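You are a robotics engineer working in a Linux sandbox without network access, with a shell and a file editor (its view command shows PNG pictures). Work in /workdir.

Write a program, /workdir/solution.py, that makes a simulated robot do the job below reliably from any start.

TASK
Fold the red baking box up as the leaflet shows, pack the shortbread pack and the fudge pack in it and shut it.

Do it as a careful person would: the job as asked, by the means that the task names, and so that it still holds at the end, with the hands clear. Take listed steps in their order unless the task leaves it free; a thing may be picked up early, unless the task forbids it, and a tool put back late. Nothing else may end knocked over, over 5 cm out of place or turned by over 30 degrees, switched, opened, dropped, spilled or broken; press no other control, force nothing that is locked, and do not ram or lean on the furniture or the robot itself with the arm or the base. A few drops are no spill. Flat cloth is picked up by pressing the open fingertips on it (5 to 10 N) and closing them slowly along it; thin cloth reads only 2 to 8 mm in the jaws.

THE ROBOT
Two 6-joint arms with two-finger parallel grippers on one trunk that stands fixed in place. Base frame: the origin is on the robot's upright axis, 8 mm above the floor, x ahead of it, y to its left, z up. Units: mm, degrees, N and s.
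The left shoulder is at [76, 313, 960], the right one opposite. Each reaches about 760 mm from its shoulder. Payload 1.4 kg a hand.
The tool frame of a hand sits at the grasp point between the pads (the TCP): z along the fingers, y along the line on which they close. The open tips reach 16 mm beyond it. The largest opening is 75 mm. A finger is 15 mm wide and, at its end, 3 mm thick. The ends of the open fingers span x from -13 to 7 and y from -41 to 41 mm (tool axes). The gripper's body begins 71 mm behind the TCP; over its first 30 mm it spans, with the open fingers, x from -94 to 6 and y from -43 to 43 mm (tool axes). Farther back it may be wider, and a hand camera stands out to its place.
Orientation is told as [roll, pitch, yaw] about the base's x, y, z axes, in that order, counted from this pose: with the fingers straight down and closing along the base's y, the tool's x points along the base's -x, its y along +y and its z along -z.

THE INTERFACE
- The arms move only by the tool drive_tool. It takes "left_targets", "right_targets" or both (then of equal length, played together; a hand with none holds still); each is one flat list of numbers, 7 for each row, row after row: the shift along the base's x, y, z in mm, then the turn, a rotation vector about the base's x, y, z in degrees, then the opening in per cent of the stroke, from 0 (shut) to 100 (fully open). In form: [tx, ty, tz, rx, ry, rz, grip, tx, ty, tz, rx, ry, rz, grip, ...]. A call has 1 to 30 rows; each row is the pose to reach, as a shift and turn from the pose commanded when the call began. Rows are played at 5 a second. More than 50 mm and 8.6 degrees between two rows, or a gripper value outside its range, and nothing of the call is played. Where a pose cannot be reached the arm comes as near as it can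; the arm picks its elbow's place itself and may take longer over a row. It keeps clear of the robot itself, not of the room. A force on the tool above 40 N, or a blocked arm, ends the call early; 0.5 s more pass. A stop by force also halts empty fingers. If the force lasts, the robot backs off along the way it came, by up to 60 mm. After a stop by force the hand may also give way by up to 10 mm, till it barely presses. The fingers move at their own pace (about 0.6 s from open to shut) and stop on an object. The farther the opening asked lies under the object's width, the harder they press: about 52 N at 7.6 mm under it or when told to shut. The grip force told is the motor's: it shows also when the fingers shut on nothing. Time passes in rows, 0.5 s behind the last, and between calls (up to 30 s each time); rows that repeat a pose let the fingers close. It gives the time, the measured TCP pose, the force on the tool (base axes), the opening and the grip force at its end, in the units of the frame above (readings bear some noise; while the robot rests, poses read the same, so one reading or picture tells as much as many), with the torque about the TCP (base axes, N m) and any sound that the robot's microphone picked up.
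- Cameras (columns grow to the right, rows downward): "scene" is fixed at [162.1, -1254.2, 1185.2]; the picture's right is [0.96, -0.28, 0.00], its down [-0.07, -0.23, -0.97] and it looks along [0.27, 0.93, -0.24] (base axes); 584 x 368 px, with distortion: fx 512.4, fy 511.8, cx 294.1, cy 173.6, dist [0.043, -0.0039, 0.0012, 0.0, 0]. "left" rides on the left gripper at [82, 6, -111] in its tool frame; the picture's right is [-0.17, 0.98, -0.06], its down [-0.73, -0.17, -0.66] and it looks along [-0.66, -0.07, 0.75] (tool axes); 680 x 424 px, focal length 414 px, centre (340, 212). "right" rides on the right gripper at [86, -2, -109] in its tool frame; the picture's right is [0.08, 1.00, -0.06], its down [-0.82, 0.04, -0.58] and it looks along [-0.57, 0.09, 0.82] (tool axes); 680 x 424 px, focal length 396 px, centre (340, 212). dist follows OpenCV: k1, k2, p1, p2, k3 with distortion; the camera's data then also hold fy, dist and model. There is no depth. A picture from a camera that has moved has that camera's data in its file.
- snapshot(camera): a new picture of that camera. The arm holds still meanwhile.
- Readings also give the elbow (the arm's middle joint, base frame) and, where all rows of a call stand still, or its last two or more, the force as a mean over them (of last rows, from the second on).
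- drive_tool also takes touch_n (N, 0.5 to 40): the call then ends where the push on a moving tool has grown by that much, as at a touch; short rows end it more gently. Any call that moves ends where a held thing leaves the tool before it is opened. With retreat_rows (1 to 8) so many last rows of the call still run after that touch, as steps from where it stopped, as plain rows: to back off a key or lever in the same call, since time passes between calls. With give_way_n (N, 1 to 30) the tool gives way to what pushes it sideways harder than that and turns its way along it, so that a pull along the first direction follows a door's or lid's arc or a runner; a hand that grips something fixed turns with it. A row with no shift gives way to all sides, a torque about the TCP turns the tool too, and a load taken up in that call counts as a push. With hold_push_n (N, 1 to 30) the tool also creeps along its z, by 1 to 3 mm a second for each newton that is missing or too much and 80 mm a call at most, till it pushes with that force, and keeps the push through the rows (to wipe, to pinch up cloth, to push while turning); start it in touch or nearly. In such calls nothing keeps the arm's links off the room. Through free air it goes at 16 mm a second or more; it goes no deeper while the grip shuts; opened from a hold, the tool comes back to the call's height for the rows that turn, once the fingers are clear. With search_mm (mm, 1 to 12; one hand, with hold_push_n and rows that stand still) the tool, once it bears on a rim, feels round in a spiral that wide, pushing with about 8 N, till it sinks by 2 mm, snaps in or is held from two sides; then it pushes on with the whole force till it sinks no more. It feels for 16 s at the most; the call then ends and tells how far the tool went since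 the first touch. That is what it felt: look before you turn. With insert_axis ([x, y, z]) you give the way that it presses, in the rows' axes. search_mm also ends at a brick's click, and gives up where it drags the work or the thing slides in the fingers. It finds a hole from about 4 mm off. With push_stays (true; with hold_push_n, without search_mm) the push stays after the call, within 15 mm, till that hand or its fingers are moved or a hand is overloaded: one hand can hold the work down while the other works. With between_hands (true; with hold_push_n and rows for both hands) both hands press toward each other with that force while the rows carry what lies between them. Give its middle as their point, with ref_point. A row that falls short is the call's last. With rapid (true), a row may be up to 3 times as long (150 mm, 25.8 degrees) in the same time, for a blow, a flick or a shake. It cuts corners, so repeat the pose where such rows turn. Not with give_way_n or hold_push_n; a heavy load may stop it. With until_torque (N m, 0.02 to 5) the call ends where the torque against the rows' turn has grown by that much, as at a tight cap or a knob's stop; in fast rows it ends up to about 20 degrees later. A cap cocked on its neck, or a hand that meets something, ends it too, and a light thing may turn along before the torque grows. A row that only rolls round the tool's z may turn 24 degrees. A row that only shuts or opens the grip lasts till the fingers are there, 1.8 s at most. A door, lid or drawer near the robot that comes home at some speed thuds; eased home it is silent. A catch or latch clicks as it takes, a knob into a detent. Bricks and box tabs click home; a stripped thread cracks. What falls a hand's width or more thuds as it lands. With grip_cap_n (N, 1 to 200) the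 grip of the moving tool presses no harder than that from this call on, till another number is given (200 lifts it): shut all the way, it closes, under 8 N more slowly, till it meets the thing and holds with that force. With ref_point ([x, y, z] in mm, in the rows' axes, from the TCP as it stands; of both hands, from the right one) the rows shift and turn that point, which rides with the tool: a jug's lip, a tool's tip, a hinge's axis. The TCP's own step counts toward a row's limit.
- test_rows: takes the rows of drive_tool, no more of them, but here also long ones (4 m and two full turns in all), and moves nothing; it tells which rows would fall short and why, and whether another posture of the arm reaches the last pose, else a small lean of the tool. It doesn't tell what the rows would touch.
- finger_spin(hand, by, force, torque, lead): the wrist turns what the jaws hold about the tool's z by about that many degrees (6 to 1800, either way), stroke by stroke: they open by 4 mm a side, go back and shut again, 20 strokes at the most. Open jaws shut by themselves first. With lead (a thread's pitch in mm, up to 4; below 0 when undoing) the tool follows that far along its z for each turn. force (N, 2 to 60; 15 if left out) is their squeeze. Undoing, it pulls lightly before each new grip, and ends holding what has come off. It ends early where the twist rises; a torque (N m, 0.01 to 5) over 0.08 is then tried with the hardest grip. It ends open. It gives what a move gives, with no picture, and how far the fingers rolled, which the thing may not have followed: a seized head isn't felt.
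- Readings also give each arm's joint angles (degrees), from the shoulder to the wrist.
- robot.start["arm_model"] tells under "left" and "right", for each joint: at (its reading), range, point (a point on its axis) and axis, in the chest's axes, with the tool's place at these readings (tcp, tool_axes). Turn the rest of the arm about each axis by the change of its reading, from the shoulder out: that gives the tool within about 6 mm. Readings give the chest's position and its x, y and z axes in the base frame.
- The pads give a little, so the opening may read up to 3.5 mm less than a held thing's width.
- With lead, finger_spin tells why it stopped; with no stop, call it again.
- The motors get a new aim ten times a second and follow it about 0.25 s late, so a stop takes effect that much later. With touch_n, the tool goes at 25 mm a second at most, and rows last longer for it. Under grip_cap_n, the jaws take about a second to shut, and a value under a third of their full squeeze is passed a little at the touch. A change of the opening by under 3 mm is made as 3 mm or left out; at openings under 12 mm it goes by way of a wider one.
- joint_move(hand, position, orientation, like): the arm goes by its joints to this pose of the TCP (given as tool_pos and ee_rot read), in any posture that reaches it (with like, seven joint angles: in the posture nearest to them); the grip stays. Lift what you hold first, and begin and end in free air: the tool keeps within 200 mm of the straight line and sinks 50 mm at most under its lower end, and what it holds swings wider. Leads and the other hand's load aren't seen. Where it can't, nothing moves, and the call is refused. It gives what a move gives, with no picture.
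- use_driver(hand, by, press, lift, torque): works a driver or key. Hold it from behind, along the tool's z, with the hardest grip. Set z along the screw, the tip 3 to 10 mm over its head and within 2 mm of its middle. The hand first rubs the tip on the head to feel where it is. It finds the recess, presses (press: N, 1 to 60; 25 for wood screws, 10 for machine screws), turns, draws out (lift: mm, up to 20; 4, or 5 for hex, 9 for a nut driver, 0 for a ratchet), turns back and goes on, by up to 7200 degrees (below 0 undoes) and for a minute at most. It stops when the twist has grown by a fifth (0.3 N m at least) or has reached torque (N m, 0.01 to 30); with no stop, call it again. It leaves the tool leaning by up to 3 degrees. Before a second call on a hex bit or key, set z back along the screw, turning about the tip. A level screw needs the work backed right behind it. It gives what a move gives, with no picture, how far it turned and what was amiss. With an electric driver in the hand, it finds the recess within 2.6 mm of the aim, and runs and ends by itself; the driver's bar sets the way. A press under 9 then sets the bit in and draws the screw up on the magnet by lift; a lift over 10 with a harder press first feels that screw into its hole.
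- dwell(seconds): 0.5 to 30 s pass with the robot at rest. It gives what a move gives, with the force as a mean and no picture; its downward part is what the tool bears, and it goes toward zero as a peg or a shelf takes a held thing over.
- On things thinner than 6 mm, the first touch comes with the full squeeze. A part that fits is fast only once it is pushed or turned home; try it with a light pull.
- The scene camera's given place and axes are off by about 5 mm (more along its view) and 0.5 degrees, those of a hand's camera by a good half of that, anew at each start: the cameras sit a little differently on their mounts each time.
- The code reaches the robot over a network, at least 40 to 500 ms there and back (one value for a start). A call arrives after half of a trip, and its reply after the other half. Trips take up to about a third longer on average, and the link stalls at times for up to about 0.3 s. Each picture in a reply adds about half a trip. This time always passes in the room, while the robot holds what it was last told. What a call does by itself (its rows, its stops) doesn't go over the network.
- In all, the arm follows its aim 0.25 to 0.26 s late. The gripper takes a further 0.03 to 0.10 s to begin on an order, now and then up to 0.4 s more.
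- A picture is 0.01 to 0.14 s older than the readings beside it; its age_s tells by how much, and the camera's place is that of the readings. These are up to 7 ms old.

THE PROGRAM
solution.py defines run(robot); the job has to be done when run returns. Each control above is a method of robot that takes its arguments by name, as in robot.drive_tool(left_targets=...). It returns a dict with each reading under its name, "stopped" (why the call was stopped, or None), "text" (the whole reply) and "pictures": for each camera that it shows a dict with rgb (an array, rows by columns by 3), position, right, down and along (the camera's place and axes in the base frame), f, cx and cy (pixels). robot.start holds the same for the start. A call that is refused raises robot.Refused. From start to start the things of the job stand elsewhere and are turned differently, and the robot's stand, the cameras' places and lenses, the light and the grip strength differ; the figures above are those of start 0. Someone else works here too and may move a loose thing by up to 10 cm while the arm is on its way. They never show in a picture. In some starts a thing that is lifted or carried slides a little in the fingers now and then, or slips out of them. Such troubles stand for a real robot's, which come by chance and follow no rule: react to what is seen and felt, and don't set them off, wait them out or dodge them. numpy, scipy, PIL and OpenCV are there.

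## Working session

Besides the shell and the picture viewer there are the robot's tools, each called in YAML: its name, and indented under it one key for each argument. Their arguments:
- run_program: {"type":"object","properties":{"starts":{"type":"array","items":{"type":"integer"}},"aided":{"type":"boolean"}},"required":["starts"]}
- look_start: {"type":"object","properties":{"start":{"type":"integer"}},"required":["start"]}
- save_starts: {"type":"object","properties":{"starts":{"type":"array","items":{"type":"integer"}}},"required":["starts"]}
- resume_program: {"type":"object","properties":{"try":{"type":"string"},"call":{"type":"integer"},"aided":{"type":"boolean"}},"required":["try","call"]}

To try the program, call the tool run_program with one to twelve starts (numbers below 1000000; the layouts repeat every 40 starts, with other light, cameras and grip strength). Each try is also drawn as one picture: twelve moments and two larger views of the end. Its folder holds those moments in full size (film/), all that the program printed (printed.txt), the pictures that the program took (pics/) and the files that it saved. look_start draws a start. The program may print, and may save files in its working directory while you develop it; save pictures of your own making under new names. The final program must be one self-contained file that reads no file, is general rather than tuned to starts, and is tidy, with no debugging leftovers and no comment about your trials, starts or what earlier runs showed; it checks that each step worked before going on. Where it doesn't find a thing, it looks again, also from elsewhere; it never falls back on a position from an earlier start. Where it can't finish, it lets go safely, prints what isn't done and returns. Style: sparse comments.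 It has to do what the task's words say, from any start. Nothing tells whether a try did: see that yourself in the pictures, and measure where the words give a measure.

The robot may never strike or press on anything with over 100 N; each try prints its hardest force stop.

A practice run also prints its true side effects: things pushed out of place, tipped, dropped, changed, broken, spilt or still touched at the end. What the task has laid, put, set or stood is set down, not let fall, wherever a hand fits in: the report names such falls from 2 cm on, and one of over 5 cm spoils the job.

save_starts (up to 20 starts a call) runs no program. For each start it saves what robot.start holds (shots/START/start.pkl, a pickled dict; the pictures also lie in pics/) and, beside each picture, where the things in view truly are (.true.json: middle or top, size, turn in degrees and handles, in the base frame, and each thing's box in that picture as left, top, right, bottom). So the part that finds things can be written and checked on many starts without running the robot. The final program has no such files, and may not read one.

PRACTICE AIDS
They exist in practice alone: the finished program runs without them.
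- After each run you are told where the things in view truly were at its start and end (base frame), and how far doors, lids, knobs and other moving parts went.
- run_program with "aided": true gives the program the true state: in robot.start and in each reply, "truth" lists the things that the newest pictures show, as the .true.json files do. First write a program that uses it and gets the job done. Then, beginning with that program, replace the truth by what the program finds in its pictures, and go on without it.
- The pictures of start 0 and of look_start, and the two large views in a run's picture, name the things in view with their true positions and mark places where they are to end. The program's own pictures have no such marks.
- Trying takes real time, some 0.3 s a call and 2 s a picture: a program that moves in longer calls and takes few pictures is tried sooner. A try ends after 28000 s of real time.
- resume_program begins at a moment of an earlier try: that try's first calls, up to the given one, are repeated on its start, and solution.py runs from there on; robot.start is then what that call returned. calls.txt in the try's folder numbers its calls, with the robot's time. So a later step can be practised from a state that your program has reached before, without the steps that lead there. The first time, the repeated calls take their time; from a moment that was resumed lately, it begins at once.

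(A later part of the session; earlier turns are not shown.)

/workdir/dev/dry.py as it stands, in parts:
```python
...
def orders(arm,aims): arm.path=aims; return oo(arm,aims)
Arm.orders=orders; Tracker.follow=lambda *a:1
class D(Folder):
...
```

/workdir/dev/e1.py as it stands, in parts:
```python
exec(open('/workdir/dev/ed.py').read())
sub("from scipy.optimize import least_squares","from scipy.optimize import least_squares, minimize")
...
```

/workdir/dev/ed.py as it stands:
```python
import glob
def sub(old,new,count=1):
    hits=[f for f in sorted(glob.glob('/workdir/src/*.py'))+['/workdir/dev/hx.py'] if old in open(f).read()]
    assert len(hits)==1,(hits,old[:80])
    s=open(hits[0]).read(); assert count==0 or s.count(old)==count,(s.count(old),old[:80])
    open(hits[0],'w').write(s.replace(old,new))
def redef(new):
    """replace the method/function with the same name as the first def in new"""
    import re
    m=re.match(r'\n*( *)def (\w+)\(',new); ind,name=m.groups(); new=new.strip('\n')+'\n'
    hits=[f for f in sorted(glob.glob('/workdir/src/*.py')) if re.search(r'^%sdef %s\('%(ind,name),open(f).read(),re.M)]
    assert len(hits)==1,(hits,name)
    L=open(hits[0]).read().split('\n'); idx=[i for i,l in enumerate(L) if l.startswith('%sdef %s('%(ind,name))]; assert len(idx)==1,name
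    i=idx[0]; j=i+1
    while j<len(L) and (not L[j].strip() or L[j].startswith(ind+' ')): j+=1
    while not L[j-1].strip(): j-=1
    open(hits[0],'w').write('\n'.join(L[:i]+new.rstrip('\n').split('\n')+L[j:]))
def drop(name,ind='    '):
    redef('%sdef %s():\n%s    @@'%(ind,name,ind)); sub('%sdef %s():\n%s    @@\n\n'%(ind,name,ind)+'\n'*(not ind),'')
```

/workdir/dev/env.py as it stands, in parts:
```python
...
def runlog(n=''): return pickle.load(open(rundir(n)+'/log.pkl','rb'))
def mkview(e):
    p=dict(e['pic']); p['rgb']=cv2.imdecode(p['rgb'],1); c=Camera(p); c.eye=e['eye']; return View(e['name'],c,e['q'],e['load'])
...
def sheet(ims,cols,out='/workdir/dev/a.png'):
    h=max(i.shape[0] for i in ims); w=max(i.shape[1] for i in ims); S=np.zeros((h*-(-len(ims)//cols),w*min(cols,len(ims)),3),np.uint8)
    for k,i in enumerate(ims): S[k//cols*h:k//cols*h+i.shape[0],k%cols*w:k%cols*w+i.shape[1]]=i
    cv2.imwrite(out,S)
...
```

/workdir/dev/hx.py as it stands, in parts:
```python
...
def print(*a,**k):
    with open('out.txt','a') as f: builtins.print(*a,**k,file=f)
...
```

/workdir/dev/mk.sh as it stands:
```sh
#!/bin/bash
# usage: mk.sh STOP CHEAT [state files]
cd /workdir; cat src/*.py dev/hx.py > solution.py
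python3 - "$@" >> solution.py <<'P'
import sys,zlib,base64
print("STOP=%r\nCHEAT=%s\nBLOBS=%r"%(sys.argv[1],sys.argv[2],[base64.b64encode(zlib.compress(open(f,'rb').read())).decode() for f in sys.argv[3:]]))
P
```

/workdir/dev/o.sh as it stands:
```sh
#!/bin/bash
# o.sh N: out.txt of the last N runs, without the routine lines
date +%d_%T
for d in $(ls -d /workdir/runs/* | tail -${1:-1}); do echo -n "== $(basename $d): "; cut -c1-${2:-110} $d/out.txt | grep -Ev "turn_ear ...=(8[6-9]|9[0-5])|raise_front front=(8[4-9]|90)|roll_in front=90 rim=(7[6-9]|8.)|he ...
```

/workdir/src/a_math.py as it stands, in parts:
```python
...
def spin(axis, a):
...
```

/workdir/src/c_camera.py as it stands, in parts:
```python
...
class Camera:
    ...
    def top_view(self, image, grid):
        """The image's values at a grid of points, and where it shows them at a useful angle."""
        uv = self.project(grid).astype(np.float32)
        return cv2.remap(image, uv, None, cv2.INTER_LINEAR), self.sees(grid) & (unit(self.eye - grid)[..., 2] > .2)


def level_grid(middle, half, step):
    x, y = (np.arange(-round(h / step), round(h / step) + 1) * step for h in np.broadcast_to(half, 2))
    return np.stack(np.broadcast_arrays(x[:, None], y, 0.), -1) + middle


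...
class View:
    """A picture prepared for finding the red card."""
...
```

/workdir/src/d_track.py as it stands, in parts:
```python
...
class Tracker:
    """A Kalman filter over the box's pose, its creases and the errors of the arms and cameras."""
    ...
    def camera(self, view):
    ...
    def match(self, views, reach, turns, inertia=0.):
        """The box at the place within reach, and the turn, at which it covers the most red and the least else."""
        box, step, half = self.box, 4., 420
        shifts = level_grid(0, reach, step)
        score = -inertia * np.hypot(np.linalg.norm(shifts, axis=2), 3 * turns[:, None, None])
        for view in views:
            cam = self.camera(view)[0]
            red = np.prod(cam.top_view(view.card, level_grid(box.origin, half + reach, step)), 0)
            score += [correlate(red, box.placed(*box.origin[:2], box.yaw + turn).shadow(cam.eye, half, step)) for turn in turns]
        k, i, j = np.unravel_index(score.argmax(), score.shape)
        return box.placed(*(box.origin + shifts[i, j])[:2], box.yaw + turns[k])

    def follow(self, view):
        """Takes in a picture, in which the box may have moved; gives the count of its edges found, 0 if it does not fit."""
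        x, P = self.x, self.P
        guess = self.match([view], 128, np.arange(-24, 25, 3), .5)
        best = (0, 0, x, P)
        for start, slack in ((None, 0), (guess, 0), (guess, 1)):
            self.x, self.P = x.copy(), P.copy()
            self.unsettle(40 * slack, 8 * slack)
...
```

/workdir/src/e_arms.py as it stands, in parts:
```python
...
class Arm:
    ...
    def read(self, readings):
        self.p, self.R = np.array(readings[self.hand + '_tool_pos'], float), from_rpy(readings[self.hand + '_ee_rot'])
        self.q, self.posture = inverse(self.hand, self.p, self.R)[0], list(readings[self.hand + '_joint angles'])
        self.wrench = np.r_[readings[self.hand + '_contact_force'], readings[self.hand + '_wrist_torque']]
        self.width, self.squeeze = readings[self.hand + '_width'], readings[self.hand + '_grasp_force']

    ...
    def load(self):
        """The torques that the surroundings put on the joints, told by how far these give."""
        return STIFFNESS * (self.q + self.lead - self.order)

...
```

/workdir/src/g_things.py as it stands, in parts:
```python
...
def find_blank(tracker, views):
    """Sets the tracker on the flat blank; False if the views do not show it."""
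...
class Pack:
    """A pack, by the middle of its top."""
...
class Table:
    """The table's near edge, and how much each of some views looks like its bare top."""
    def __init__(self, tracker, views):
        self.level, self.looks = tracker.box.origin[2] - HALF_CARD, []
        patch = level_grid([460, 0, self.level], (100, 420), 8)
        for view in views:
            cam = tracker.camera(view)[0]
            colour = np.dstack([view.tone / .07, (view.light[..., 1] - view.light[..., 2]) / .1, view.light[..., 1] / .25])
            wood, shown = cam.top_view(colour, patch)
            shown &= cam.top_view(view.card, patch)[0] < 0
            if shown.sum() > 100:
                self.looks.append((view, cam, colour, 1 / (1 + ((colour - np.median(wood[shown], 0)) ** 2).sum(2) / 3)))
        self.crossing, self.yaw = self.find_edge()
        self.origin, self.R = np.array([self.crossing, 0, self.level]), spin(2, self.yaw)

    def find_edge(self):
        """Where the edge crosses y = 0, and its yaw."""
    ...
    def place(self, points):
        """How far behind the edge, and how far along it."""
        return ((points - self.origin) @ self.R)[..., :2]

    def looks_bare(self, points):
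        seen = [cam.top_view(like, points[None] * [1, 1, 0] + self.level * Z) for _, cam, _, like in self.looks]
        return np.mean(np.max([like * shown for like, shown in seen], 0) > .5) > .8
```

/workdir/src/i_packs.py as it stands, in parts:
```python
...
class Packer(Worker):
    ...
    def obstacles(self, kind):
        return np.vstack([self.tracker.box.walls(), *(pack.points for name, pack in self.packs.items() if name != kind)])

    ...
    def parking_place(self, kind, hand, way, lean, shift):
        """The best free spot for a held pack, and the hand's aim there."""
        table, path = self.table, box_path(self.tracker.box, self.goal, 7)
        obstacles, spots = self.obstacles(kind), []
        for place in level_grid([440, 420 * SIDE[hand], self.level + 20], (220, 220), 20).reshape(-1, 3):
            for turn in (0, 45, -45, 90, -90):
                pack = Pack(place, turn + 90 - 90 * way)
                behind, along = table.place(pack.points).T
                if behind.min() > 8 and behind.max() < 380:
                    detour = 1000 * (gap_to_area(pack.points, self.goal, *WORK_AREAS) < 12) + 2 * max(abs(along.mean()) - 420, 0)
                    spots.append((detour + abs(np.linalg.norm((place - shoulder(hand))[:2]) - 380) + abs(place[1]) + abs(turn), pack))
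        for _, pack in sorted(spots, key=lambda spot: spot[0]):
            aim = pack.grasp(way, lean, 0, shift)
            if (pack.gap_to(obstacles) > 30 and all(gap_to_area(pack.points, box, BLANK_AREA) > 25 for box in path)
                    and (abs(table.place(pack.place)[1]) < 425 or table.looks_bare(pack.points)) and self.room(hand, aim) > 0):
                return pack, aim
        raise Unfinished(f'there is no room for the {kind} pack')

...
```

```bash
cd /workdir && export OMP_NUM_THREADS=1 && cat > /tmp/t.py <<'EOF'
exec(open('/workdir/dev/ed.py').read())
sub('''        patch = level_grid([460, 0, self.level], (100, 420), 8)
        for view in views:
            cam = tracker.camera(view)[0]
            colour = np.dstack([view.tone / .07, (view.light[..., 1] - view.light[..., 2]) / .1, view.light[..., 1] / .25])
            wood, shown = cam.top_view(colour, patch)
            shown &= cam.top_view(view.card, patch)[0] < 0
            if shown.sum() > 100:
                self.looks.append((view, cam, colour, 1 / (1 + ((colour - np.median(wood[shown], 0)) ** 2).sum(2) / 3)))
        self.crossing, self.yaw = self.find_edge()
        self.origin, self.R = np.array([self.crossing, 0, self.level]), spin(2, self.yaw)
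''','''        for view in views:
            self.take_in(view, tracker.camera(view)[0], (460, 0), (100, 420))
        self.crossing, self.yaw = self.find_edge()
        self.origin, self.R = np.array([self.crossing, 0, self.level]), spin(2, self.yaw)

    def take_in(self, view, cam, middle, half):
        """Adds a view, in which a patch about middle tells the table's colour."""
        patch = level_grid([*middle[:2], self.level], half, 8)
        colour = np.dstack([view.tone / .07, (view.light[..., 1] - view.light[..., 2]) / .1, view.light[..., 1] / .25])
        wood, shown = cam.top_view(colour, patch)
        shown &= cam.top_view(view.card, patch)[0] < 0
        if shown.sum() > 100:
            self.looks.append((view, cam, colour, 1 / (1 + ((colour - np.median(wood[shown], 0)) ** 2).sum(2) / 3)))
''')
sub('''        obstacles, spots = self.obstacles(kind), []
''','''        obstacles, spots = self.obstacles(kind), []
        if abs(table.place(self.packs[kind].place)[1]) > 400:
            table.take_in(self.last_view, self.tracker.camera(self.last_view)[0], self.packs[kind].place, 90)
''')
s=open('/workdir/dev/dry.py').read()
open('/workdir/dev/dry.py','w').write(s.replace("Tracker.follow=lambda *a:1","Tracker.follow=lambda *a:1; Table.take_in=lambda *a:0; Tracker.camera=lambda *a:[0]"))
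EOF
python3 /tmp/t.py; python3 dev/dry.py arr "range(80)" > /tmp/dry.txt; grep -E "FAILED|NOREACH|PRY|EXAMINE|Error" /tmp/dry.txt | cut -c1-200; grep -c "^[0-9]* " /tmp/dry.txt
cat > /tmp/q.py <<'EOF'
exec(open('/workdir/dev/env.py').read())
L=runlog('096'); V=[mkview(e) for e in L]
t=Tracker(); find_blank(t,V); tb=Table(t,V)
p=json.load(open('runs/095_start117/pics/021_right.json')); p['rgb']=cv2.imread('runs/095_start117/pics/021_right.png')[:,:,::-1]; v=View('right',Camera(p))
S=[Pack([x,y,0],a) for x,y,a in((280,-580,90),(300,-600,90),(300,-640,90),(180,-640,90),(400,-900,90))]
print([tb.looks_bare(s.points) for s in S]); tb.take_in(v,v.cam,(419,-684),90); print([tb.looks_bare(s.points) for s in S])
EOF
python3 /tmp/q.py; dev/mk.sh none 0
```

```text
80
[np.False_, np.False_, np.False_, np.False_, np.False_]
[np.False_, np.False_, np.False_, np.False_, np.False_]
```

run_program:
  starts: [105,106,108,117,126]
  aided: true

```text
start 105: the program ran to its end; ended at 907 s after 498 calls; force stops 0; side effects: none; picture: runs/097_start105/film.png
truly, at the start (base frame, mm): red baking box middle [340.0, -82.0, 748.0], turned 18.0 degrees; shortbread pack middle [298.0, 301.0, 757.0], turned -26.0 degrees; red baking box inside top [340.0, -81.0, 750.0], turned 18.0 degrees; fudge pack middle [498.0, -425.0, 757.0], turned -36.0 degrees; red baking box back wall middle [304.0, 28.0, 748.0], turned to -0.0 degrees (shut 90.0, open 0.0); red baking box lid middle [269.0, 133.0, 748.0], turned to 0.0 degrees (shut 90.0, open 0.0); red baking box left back ear middle [199.0, -8.0, 748.0], turned to 0.0 degrees (shut 90.0, open 0.0); red baking box left lid wing middle [173.0, 104.0, 748.0], turned to 0.0 degrees (shut 90.0, open 0.0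); red baking box right back ear middle [409.0, 62.0, 748.0], turned to 0.0 degrees (shut 90.0, open 0.0); red baking box right lid wing middle [364.0, 167.0, 748.0], turned to 0.0 degrees (shut 90.0, open 0.0); red baking box left side middle [235.0, -117.0, 748.0], turned to 0.0 degrees (shut 90.0, open 0.0); red baking box lid flap middle [236.0, 233.0, 748.0], turned to 0.0 degrees (shut 90.0, open 0.0); red baking box left front ear middle [273.0, -228.0, 748.0], turned to -0.0 degrees (shut 90.0, open 0.0); red baking box front wall middle [377.0, -192.0, 748.0], turned to -0.0 degrees (shut 90.0, open 0.0); red baking box wall top middle [386.0, -218.0, 748.0], turned to -0.0 degrees (shut 90.0, open 0.0); red baking box right side middle [446.0, -47.0, 748.0], turned to 0.0 degrees (shut 90.0, open 0.0)
truly, at the end (base frame, mm): red baking box middle [389.0, -32.0, 748.0], turned 2.0 degrees; shortbread pack middle [388.0, 8.0, 760.0], turned 1.0 degrees; fudge pack middle [388.0, -62.0, 760.0], turned 2.0 degrees; red baking box wall top middle [391.0, -120.0, 797.0], turned to 89.9 degrees (shut 90.0, open 0.0); red baking box front wall middle [391.0, -123.0, 773.0], turned to 89.4 degrees (shut 90.0, open 0.0); red baking box inner wall middle [391.0, -116.0, 773.0], turned to 89.3 degrees (shut 90.0, open 0.0); red baking box lid flap middle [391.0, -112.0, 775.0], turned to 86.6 degrees (shut 90.0, open 0.0); red baking box right front ear middle [449.0, -118.0, 773.0], turned to 89.6 degrees (shut 90.0, open 0.0); red baking box back wall middle [387.0, 61.0, 773.0], turned to 87.4 degrees (shut 90.0, open 0.0); red baking box right back ear middle [446.0, 58.0, 772.0], turned to 89.4 degrees (shut 90.0, open 0.0); red baking box lid middle [389.0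, -25.0, 796.0], turned to 93.1 degrees (shut 90.0, open 0.0); red baking box left side middle [302.0, -34.0, 773.0], turned to 89.3 degrees (shut 90.0, open 0.0)
truly, parts that move: red baking box back wall turns from 90 (shut) to 0 (open) degrees: -0 at the start, -0 to 90.6 on the way, 87.4 at the end; red baking box lid turns from 90 (shut) to 0 (open) degrees: 0 at the start, -1.9 to 93.1 on the way, 93.1 at the end; red baking box left back ear turns from 90 (shut) to 0 (open) degrees: 0 at the start, -75.2 to 172 on the way, 89.4 at the end; red baking box left lid wing turns from 90 (shut) to 0 (open) degrees: 0 at the start, 0 to 172 on the way, 93.7 at the end; red baking box right back ear turns from 90 (shut) to 0 (open) degrees: 0 at the start, -44.1 to 169.7 on the way, 89.4 at the end; red baking box right lid wing turns from 90 (shut) to 0 (open) degrees: 0 at the start, 0 to 172 on the way, 93.9 at the end; red baking box left side turns from 90 (shut) to 0 (open) degrees: 0 at the start, 0 to 160.7 on the way, 89.3 at the end; red baking box lid flap turns from 90 (shut) to 0 (open) degrees: 0 at the start, -0.1 to 119.4 on the way, 86.6 at the end

start 106: the program ran to its end; ended at 1021 s after 526 calls; force stops 0; side effects: none; picture: runs/097_start106/film.png
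truly, at the start (base frame, mm): red baking box middle [426.0, 95.0, 738.0], turned 55.0 degrees; shortbread pack middle [378.0, 462.0, 747.0], turned -135.0 degrees; red baking box inside top [424.0, 96.0, 740.0], turned 55.0 degrees; fudge pack middle [477.0, -231.0, 747.0], turned -16.0 degrees; red baking box back wall middle [332.0, 162.0, 738.0], turned to -0.0 degrees (shut 90.0, open 0.0); red baking box lid middle [241.0, 226.0, 738.0], turned to -0.0 degrees (shut 90.0, open 0.0); red baking box right back ear middle [396.0, 252.0, 738.0], turned to 0.0 degrees (shut 90.0, open 0.0); red baking box right lid wing middle [297.0, 310.0, 738.0], turned to 0.0 degrees (shut 90.0, open 0.0); red baking box left lid wing middle [180.0, 146.0, 738.0], turned to 0.0 degrees (shut 90.0, open 0.0); red baking box left back ear middle [268.0, 72.0, 738.0], turned to 0.0 degrees (shut 90.0, open 0.0); red baking box lid flap middle [155.0, 288.0, 738.0], turned to -0.0 degrees (shut 90.0, open 0.0); red baking box right side middle [490.0, 185.0, 738.0], turned to -0.0 degrees (shut 90.0, open 0.0); red baking box left side middle [362.0, 5.0, 738.0], turned to 0.0 degrees (shut 90.0, open 0.0); red baking box front wall middle [520.0, 28.0, 738.0], turned to -0.0 degrees (shut 90.0, open 0.0); red baking box right front ear middle [586.0, 117.0, 738.0], turned to -0.0 degrees (shut 90.0, open 0.0); red baking box wall top middle [543.0, 12.0, 738.0], turned to 0.0 degrees (shut 90.0, open 0.0)
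truly, at the end (base frame, mm): red baking box middle [387.0, -28.0, 738.0], turned 1.0 degrees; shortbread pack middle [387.0, 13.0, 750.0], turned -179.0 degrees; fudge pack middle [385.0, -59.0, 750.0], turned 1.0 degrees; red baking box wall top middle [388.0, -117.0, 786.0], turned to 89.7 degrees (shut 90.0, open 0.0); red baking box front wall middle [388.0, -120.0, 762.0], turned to 89.4 degrees (shut 90.0, open 0.0); red baking box inner wall middle [388.0, -113.0, 763.0], turned to 89.5 degrees (shut 90.0, open 0.0); red baking box lid flap middle [388.0, -109.0, 764.0], turned to 86.8 degrees (shut 90.0, open 0.0); red baking box right front ear middle [446.0, -116.0, 762.0], turned to 89.6 degrees (shut 90.0, open 0.0); red baking box back wall middle [386.0, 64.0, 762.0], turned to 87.9 degrees (shut 90.0, open 0.0); red baking box right back ear middle [446.0, 60.0, 762.0], turned to 91.9 degrees (shut 90.0, open 0.0); red baking box lid middle [387.0, -22.0, 785.0], turned to 93.0 degrees (shut 90.0, open 0.0); red baking box left side middle [300.0, -29.0, 762.0], turned to 89.3 degrees (shut 90.0, open 0.0)
truly, parts that move: red baking box back wall turns from 90 (shut) to 0 (open) degrees: -0 at the start, -0 to 90.6 on the way, 87.9 at the end; red baking box lid turns from 90 (shut) to 0 (open) degrees: -0 at the start, -1.1 to 93 on the way, 93 at the end; red baking box right back ear turns from 90 (shut) to 0 (open) degrees: 0 at the start, -43.2 to 172 on the way, 91.9 at the end; red baking box right lid wing turns from 90 (shut) to 0 (open) degrees: 0 at the start, 0 to 172 on the way, 94.6 at the end; red baking box left lid wing turns from 90 (shut) to 0 (open) degrees: 0 at the start, 0 to 172 on the way, 94.5 at the end; red baking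 box left back ear turns from 90 (shut) to 0 (open) degrees: 0 at the start, -58.4 to 171.8 on the way, 89.5 at the end; red baking box lid flap turns from 90 (shut) to 0 (open) degrees: -0 at the start, -0 to 113.9 on the way, 86.8 at the end; red baking box right side turns from 90 (shut) to 0 (open) degrees: -0 at the start, -0 to 152.3 on the way, 90 at the end

start 108: the program ran to its end; ended at 928 s after 542 calls; force stops 0; side effects: none; picture: runs/097_start108/film.png
truly, at the start (base frame, mm): red baking box middle [459.0, 27.0, 741.0], turned 40.0 degrees; shortbread pack middle [357.0, 423.0, 750.0], turned -20.0 degrees; red baking box inside top [458.0, 28.0, 743.0], turned 40.0 degrees; fudge pack middle [534.0, -357.0, 750.0], turned -111.0 degrees; red baking box lid flap middle [243.0, 280.0, 741.0], turned to 0.0 degrees (shut 90.0, open 0.0); red baking box right lid wing middle [387.0, 267.0, 741.0], turned to 0.0 degrees (shut 90.0, open 0.0); red baking box lid middle [312.0, 199.0, 741.0], turned to -0.0 degrees (shut 90.0, open 0.0); red baking box right back ear middle [468.0, 186.0, 741.0], turned to 0.0 degrees (shut 90.0, open 0.0); red baking box left front ear middle [451.0, -134.0, 741.0], turned to -0.0 degrees (shut 90.0, open 0.0)
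truly, at the end (base frame, mm): red baking box middle [389.0, -26.0, 741.0], turned 2.0 degrees; shortbread pack middle [389.0, 13.0, 753.0], turned 1.0 degrees; fudge pack middle [389.0, -55.0, 753.0], turned -178.0 degrees; red baking box wall top middle [392.0, -115.0, 789.0], turned to 90.0 degrees (shut 90.0, open 0.0); red baking box front wall middle [392.0, -118.0, 765.0], turned to 89.4 degrees (shut 90.0, open 0.0); red baking box inner wall middle [392.0, -111.0, 766.0], turned to 89.2 degrees (shut 90.0, open 0.0); red baking box lid flap middle [392.0, -107.0, 768.0], turned to 88.8 degrees (shut 90.0, open 0.0); red baking box right front ear middle [450.0, -113.0, 766.0], turned to 89.6 degrees (shut 90.0, open 0.0); red baking box back wall middle [386.0, 66.0, 765.0], turned to 89.3 degrees (shut 90.0, open 0.0); red baking box right back ear middle [446.0, 64.0, 766.0], turned to 89.5 degrees (shut 90.0, open 0.0); red baking box lid middle [389.0, -21.0, 788.0], turned to 91.3 degrees (shut 90.0, open 0.0); red baking box left side middle [303.0, -29.0, 765.0], turned to 89.2 degrees (shut 90.0, open 0.0); red baking box left lid wing middle [308.0, -27.0, 770.0], turned to 92.8 degrees (shut 90.0, open 0.0)
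truly, parts that move: red baking box lid flap turns from 90 (shut) to 0 (open) degrees: 0 at the start, 0 to 114.1 on the way, 88.8 at the end; red baking box right lid wing turns from 90 (shut) to 0 (open) degrees: 0 at the start, 0 to 172 on the way, 93.3 at the end; red baking box lid turns from 90 (shut) to 0 (open) degrees: -0 at the start, -1.7 to 91.3 on the way, 91.3 at the end; red baking box right back ear turns from 90 (shut) to 0 (open) degrees: 0 at the start, -38.4 to 171.1 on the way, 89.5 at the end; red baking box left front ear turns from 90 (shut) to 0 (open) degrees: -0 at the start, -78.3 to 171.3 on the way, 89.6 at the end; red baking box back wall turns from 90 (shut) to 0 (open) degrees: -0 at the start, -0 to 90.5 on the way, 89.3 at the end; red baking box left side turns from 90 (shut) to 0 (open) degrees: 0 at the start, 0 to 161.2 on the way, 89.2 at the end; red baking box left lid wing turns from 90 (shut) to 0 (open) degrees: 0 at the start, 0 to 172 on the way, 92.8 at the end

start 117: the program ran to its end; ended at 983 s after 510 calls; force stops 0; side effects: none; picture: runs/097_start117/film.png
truly, at the start (base frame, mm): red baking box middle [498.0, -284.0, 740.0], turned -179.0 degrees; shortbread pack middle [693.0, 124.0, 749.0], turned 48.0 degrees; red baking box inside top [498.0, -285.0, 742.0], turned -179.0 degrees; fudge pack middle [419.0, -684.0, 749.0], turned 137.0 degrees; red baking box right front ear middle [386.0, -168.0, 740.0], turned to -0.0 degrees (shut 90.0, open 0.0); red baking box right lid wing middle [401.0, -514.0, 740.0], turned to 0.0 degrees (shut 90.0, open 0.0); red baking box inner wall middle [496.0, -114.0, 740.0], turned to 0.0 degrees (shut 90.0, open 0.0); red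 baking box wall top middle [496.0, -140.0, 740.0], turned to -0.0 degrees (shut 90.0, open 0.0); red baking box front wall middle [496.0, -168.0, 740.0], turned to -0.0 degrees (shut 90.0, open 0.0); red baking box right side middle [387.0, -285.0, 740.0], turned to 0.0 degrees (shut 90.0, open 0.0); red baking box right back ear middle [389.0, -400.0, 740.0], turned to 0.0 degrees (shut 90.0, open 0.0); red baking box lid flap middle [503.0, -616.0, 740.0], turned to 0.0 degrees (shut 90.0, open 0.0); red baking box lid middle [501.0, -510.0, 740.0], turned to 0.0 degrees (shut 90.0, open 0.0); red baking box left front ear middle [607.0, -165.0, 740.0], turned to -0.0 degrees (shut 90.0, open 0.0); red baking box back wall middle [500.0, -399.0, 740.0], turned to -0.0 degrees (shut 90.0, open 0.0)
truly, at the end (base frame, mm): red baking box wall top middle [406.0, 118.0, 788.0], turned to 89.5 degrees (shut 90.0, open 0.0); red baking box front wall middle [406.0, 122.0, 764.0], turned to 89.4 degrees (shut 90.0, open 0.0); red baking box lid flap middle [406.0, 111.0, 767.0], turned to 88.1 degrees (shut 90.0, open 0.0); red baking box lid middle [408.0, 24.0, 787.0], turned to 91.8 degrees (shut 90.0, open 0.0); red baking box right side middle [321.0, 28.0, 764.0], turned to 89.2 degrees (shut 90.0, open 0.0); red baking box right lid wing middle [327.0, 25.0, 769.0], turned to 93.6 degrees (shut 90.0, open 0.0)
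truly, parts that move: red baking box right front ear turns from 90 (shut) to 0 (open) degrees: -0 at the start, -73.9 to 171 on the way, 89.6 at the end; red baking box right lid wing turns from 90 (shut) to 0 (open) degrees: 0 at the start, 0 to 172 on the way, 93.6 at the end; red baking box inner wall turns from 90 (shut) to 0 (open) degrees: 0 at the start, 0 to 108.4 on the way, 89.7 at the end; red baking box wall top turns from 90 (shut) to 0 (open) degrees: -0 at the start, -0.1 to 97.2 on the way, 89.5 at the end; red baking box front wall turns from 90 (shut) to 0 (open) degrees: -0 at the start, -0.1 to 90.5 on the way, 89.4 at the end; red baking box right side turns from 90 (shut) to 0 (open) degrees: 0 at the start, 0 to 160.4 on the way, 89.2 at the end; red baking box right back ear turns from 90 (shut) to 0 (open) degrees: 0 at the start, -73.8 to 172 on the way, 89.6 at the end; red baking box lid flap turns from 90 (shut) to 0 (open) degrees: 0 at the start, 0 to 119.5 on the way, 88.1 at the end

start 126: the program ran to its end; ended at 916 s after 490 calls; force stops 0; side effects: none; picture: runs/097_start126/film.png
truly, at the start (base frame, mm): red baking box middle [479.0, -143.0, 748.0], turned 2.0 degrees; shortbread pack middle [467.0, -453.0, 757.0], turned -160.0 degrees; red baking box inside top [479.0, -141.0, 750.0], turned 2.0 degrees; fudge pack middle [431.0, 252.0, 757.0], turned 3.0 degrees; red baking box left lid wing middle [372.0, 83.0, 748.0], turned to 0.0 degrees (shut 90.0, open 0.0); red baking box left back ear middle [365.0, -31.0, 748.0], turned to 0.0 degrees (shut 90.0, open 0.0); red baking box lid middle [472.0, 83.0, 748.0], turned to 0.0 degrees (shut 90.0, open 0.0); red baking box back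 wall middle [476.0, -27.0, 748.0], turned to -0.0 degrees (shut 90.0, open 0.0); red baking box left side middle [369.0, -146.0, 748.0], turned to 0.0 degrees (shut 90.0, open 0.0); red baking box lid flap middle [469.0, 189.0, 748.0], turned to 0.0 degrees (shut 90.0, open 0.0); red baking box right lid wing middle [573.0, 89.0, 748.0], turned to 0.0 degrees (shut 90.0, open 0.0); red baking box left front ear middle [372.0, -264.0, 748.0], turned to -0.0 degrees (shut 90.0, open 0.0); red baking box right back ear middle [586.0, -25.0, 748.0], turned to 0.0 degrees (shut 90.0, open 0.0); red baking box inner wall middle [484.0, -313.0, 748.0], turned to 0.0 degrees (shut 90.0, open 0.0); red baking box wall top middle [484.0, -286.0, 748.0], turned to -0.0 degrees (shut 90.0, open 0.0); red baking box right side middle [590.0, -140.0, 748.0], turned to 0.0 degrees (shut 90.0, open 0.0)
truly, at the end (base frame, mm): red baking box middle [399.0, -42.0, 748.0], turned 2.0 degrees; shortbread pack middle [396.0, -71.0, 760.0], turned -178.0 degrees; red baking box inside top [399.0, -40.0, 750.0], turned 2.0 degrees; fudge pack middle [396.0, -1.0, 760.0], turned 2.0 degrees; red baking box wall top middle [402.0, -131.0, 796.0], turned to 89.7 degrees (shut 90.0, open 0.0); red baking box front wall middle [402.0, -134.0, 773.0], turned to 89.4 degrees (shut 90.0, open 0.0); red baking box inner wall middle [402.0, -127.0, 773.0], turned to 89.4 degrees (shut 90.0, open 0.0); red baking box lid flap middle [402.0, -123.0, 776.0], turned to 88.0 degrees (shut 90.0, open 0.0); red baking box right front ear middle [459.0, -128.0, 773.0], turned to 89.6 degrees (shut 90.0, open 0.0); red baking box back wall middle [396.0, 50.0, 773.0], turned to 88.3 degrees (shut 90.0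, open 0.0); red baking box lid middle [399.0, -36.0, 796.0], turned to 91.8 degrees (shut 90.0, open 0.0); red baking box left side middle [312.0, -45.0, 773.0], turned to 89.2 degrees (shut 90.0, open 0.0); red baking box left lid wing middle [318.0, -42.0, 778.0], turned to 93.1 degrees (shut 90.0, open 0.0); red baking box right back ear middle [456.0, 48.0, 773.0], turned to 89.5 degrees (shut 90.0, open 0.0); red baking box right lid wing middle [479.0, -36.0, 778.0], turned to 94.2 degrees (shut 90.0, open 0.0); red baking box right side middle [486.0, -39.0, 773.0], turned to 89.2 degrees (shut 90.0, open 0.0)
truly, parts that move: red baking box left lid wing turns from 90 (shut) to 0 (open) degrees: 0 at the start, 0 to 172 on the way, 93.1 at the end; red baking box left back ear turns from 90 (shut) to 0 (open) degrees: 0 at the start, -74.6 to 172 on the way, 91.6 at the end; red baking box lid turns from 90 (shut) to 0 (open) degrees: 0 at the start, -1.6 to 91.8 on the way, 91.8 at the end; red baking box back wall turns from 90 (shut) to 0 (open) degrees: -0 at the start, -0 to 90.5 on the way, 88.3 at the end; red baking box left side turns from 90 (shut) to 0 (open) degrees: 0 at the start, 0 to 160.6 on the way, 89.2 at the end; red baking box lid flap turns from 90 (shut) to 0 (open) degrees: 0 at the start, 0 to 120.2 on the way, 88 at the end; red baking box right lid wing turns from 90 (shut) to 0 (open) degrees: 0 at the start, 0 to 172 on the way, 94.2 at the end; red baking box left front ear turns from 90 (shut) to 0 (open) degrees: -0 at the start, -74.6 to 171 on the way, 89.6 at the end
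```

```bash
cd /workdir && cat src/*.py > solution.py; dev/o.sh 5
```

```text
05_00:19:05
== 097_start105: edge 194 9 box (340 -82 749 19) off(0 -1 -1 -1)|35 slide (42 51 -18)(5 -4 3)|49 slide (-3 5 -3)(5 0 2)|415 pick shortbread None|END t=907 calls=498 pics=81|
== 097_start106: edge 272 9 box (423 91 741 54) off(5 0 -3 1)|33 slide (-44 -121 -55)(24 7 14)|48 slide (-24 -5 -14)(8 0 4)|62 slide (-6 4 -3)(4 3 2)|458 look#76 l lay:1479 LOST (1 2 -1 0)|460 look#77 l seek_box:1073 LOST (1 2 -1 0)|END t=1021 calls=526 pics=85|
== 097_start108: edge 266 1 box (460 24 743 40) off(1 3 -2 0)|18 slide (-81 -54 -40)(28 3 12)|33 slide (-32 -1 -11)(5 2 3)|1-RW=0|2-RW=0|3-RW=6|4-RW=28|5-RW=46|6+RW=64|END t=928 calls=542 pics=84|
== 097_start117: edge 328 -10 box (491 -279 743 -179) off(-7 5 -3 0)|18 slide (-91 311 -1)(-11 39 0)|33 slide (-4 37 -1)(-5 0 0)|46 draw_near |43 pick shortbread None|407 pick shortbread None|472 look#80 r lift_lid:1761 (-7 0 -4 0) flap=57/62|END t=982 calls=510 pics=84|
== 097_start126: edge 226 -2 box (472 -147 750 1) off(7 4 -2 1)|33 slide (-93 117 -1)(15 -12 2)|1-LW=5|2-LW=11|3-LW=31|4+LW=70|END t=916 calls=490 pics=77|
```

```bash
cd /workdir && cat > /tmp/m.py <<'EOF'
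import glob,cv2,numpy as np
def near(d,call,before,after):
    C=[l.split() for l in open(d+'/calls.txt')]; S=[int(c[0]) for c in C if c[-1]=='snapshot']
    P=sorted([p for p in glob.glob(d+'/pics/*.png') if '/000_' not in p],key=lambda p:int(p.split('/')[-1].split('_')[0])); assert len(P)==len(S),(len(P),len(S))
    i=int(np.searchsorted(S,call)); return [(f'{d[-3:]} call {S[k]}',P[k]) for k in range(i-before,i+after)]
if __name__=='__main__':
    L=near('runs/094_start106',446,1,3)+near('runs/095_start126',472,1,3)+near('runs/094_start108',102,1,1)+near('runs/094_start105',234,1,1)+[('117','runs/095_start117/pics/021_right.png'),('117 start','runs/095_start117/pics/000_right.png'),('117','runs/095_start117/pics/012_right.png'),('117','runs/095_start117/pics/017_right.png')]
    T=[]
    for n,p in L:
        im=cv2.resize(cv2.imread(p),(320,200)); cv2.putText(im,n,(4,16),0,.55,(255,255,0),2); T.append(im)
    cv2.imwrite('dev/halts.png',np.vstack([np.hstack(T[i:i+4]) for i in range(0,len(T),4)]))
EOF
python3 /tmp/m.py; cp /tmp/m.py dev/near.py
```

```text
(no output)
```

View /workdir/dev/halts.png

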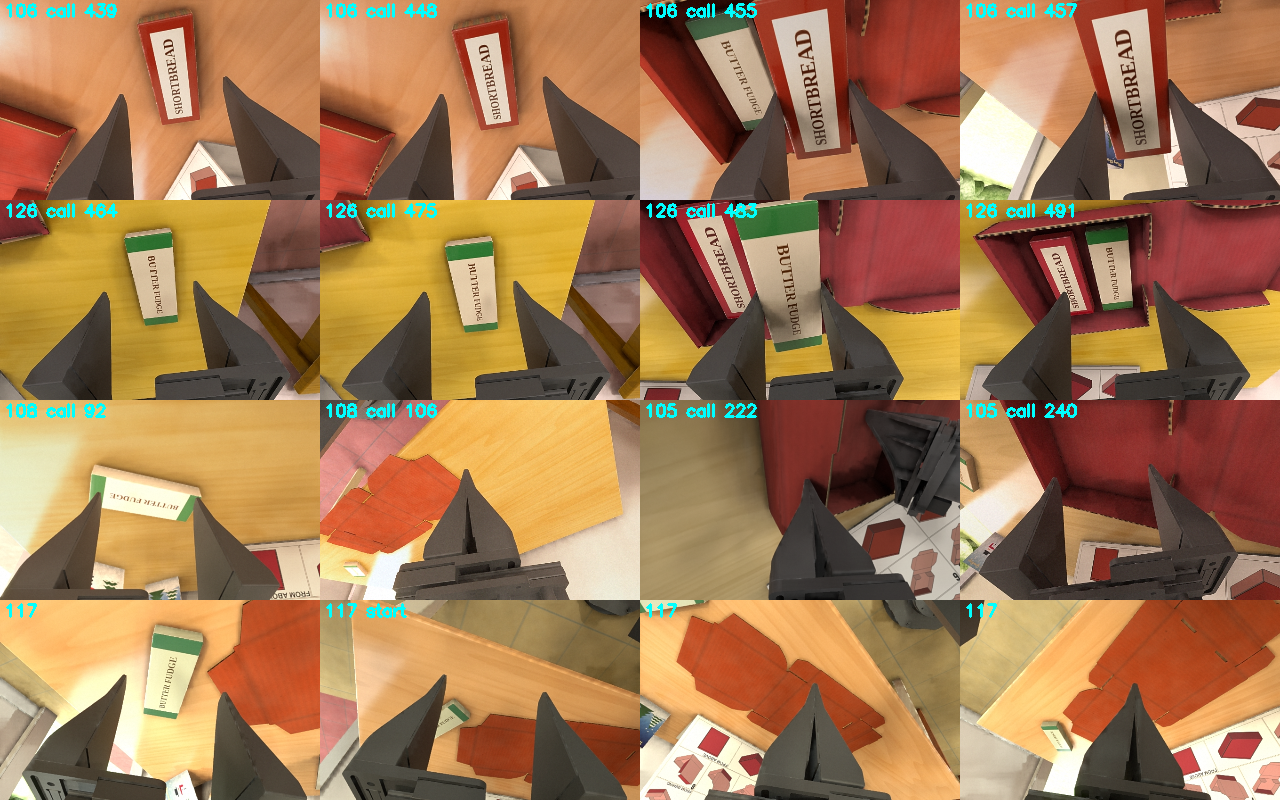

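```bash
cd /workdir && export OMP_NUM_THREADS=1 && cat > /tmp/t.py <<'EOF'
exec(open('/workdir/dev/ed.py').read())
sub('''        if abs(table.place(self.packs[kind].place)[1]) > 400:
            table.take_in(self.last_view, self.tracker.camera(self.last_view)[0], self.packs[kind].place, 90)
''','')
sub('''        for view in views:
            self.take_in(view, tracker.camera(view)[0], (460, 0), (100, 420))
''','''        unused = [view for view in views if not self.take_in(tracker, view, level_grid([460, 0, self.level], (100, 420), 8))]
''')
sub('''spin(2, self.yaw)

    def take_in(self, view, cam, middle, half):
        """Adds a view, in which a patch about middle tells the table's colour."""
        patch = level_grid([*middle[:2], self.level], half, 8)
''','''spin(2, self.yaw)
        for view in unused:
            self.take_in(tracker, view, self.origin + level_grid(90 * X, (72, 420), 8) @ self.R.T)

    def take_in(self, tracker, view, patch):
        """Adds a view, if it shows enough of this patch of the top to tell the table's colour."""
        cam = tracker.camera(view)[0]
''')
sub('''.sum(2) / 3)))
''','''.sum(2) / 3)))
        return shown.sum() > 100
''')
EOF
python3 /tmp/t.py; cat > /tmp/q.py <<'EOF'
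exec(open('/workdir/dev/env.py').read())
from multiprocessing import Pool
def one(d):
    L=runlog(d); V=[mkview(e) for e in L[:11]]; t=Tracker(); t.x=L[min(11,len(L)-1)]['x']
    used=[]; f=Table.take_in
    class T2(Table):
        def find_edge(s): used.append(len(s.looks)); return super().find_edge()
    tb=T2(t,V); G=level_grid([440,0,tb.level],(300,800),5)
    K=[np.prod(cam.top_view(l,G),0) for _,cam,_,l in tb.looks]; a=np.max(K[:used[0]],0); b=np.max(K,0)
    im=np.dstack([np.uint8(b*255)]*3); im[b>.5]=(255,120,0); im[a>.5]=(0,255,255); im[abs(tb.place(G)[...,0])<4]=(0,0,255)
    im=np.ascontiguousarray(im[::-1,::-1]); cv2.putText(im,'%s %d+%d'%(d[9:],used[0],len(K)-used[0]),(110,112),0,.45,(255,255,255),1)
    if '117' in d: print([tb.looks_bare(Pack([x,y,0],90).points) for x,y in((280,-580),(300,-600),(300,-640),(150,-640),(400,-950))])
    return im
D=[d.split('/')[-1] for d in sorted(glob.glob('/workdir/runs/0[89]*')) if d.split('/')[-1][:3] in('082','093','097')][-28:]
sheet(Pool(2).map(one,D),4,'/workdir/dev/bare.png')
EOF
python3 /tmp/q.py
```

```text
(no output)
```

View /workdir/dev/bare.png

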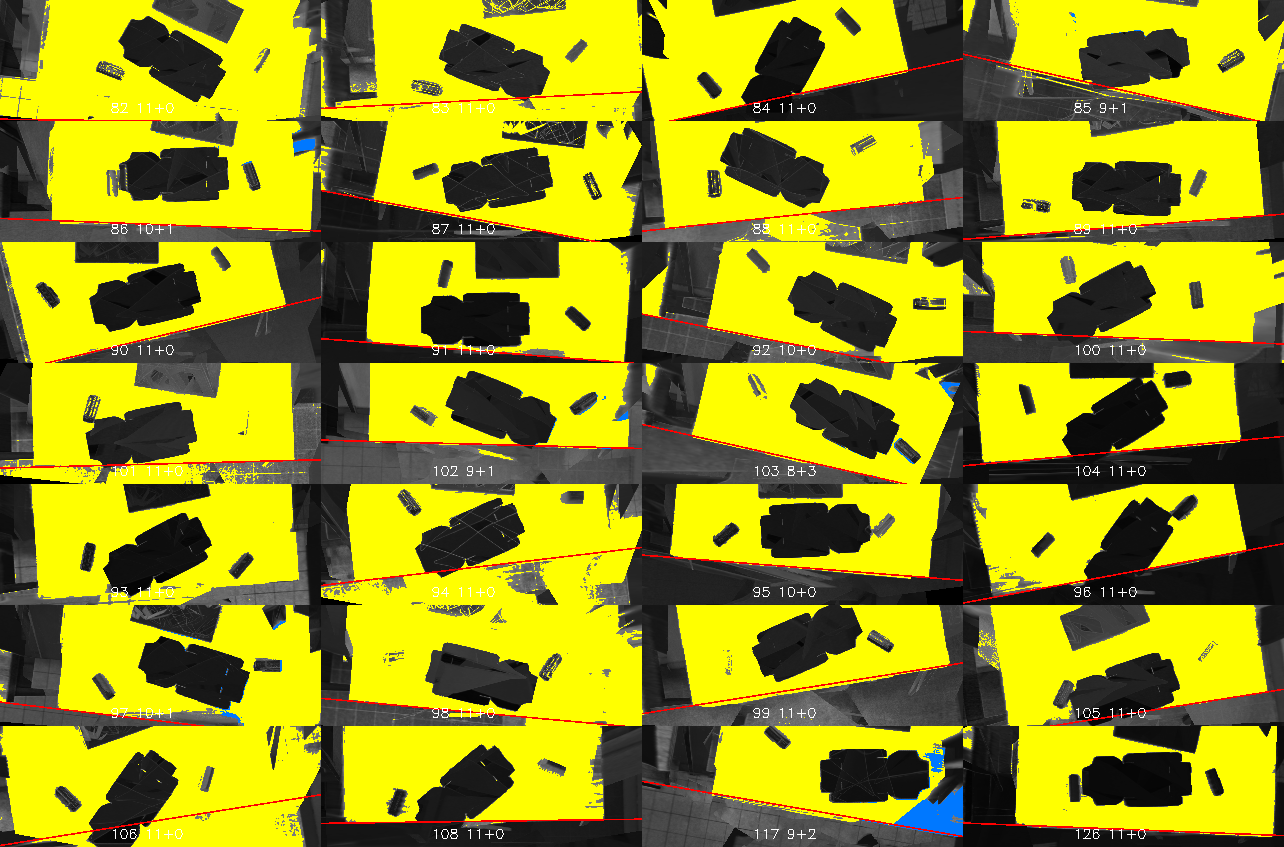

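```bash
cd /workdir && export OMP_NUM_THREADS=1 && cat src/*.py > solution.py && python3 -c "import solution" && python3 dev/dry.py arr "range(40)" | grep -E "FAILED|NOREACH|Error"; diff dev/bak/solution_094.py solution.py | grep -c '^[<>]'; cp solution.py dev/bak/solution_098.py; cp -r src dev/bak/src_098
```

```text
29
```

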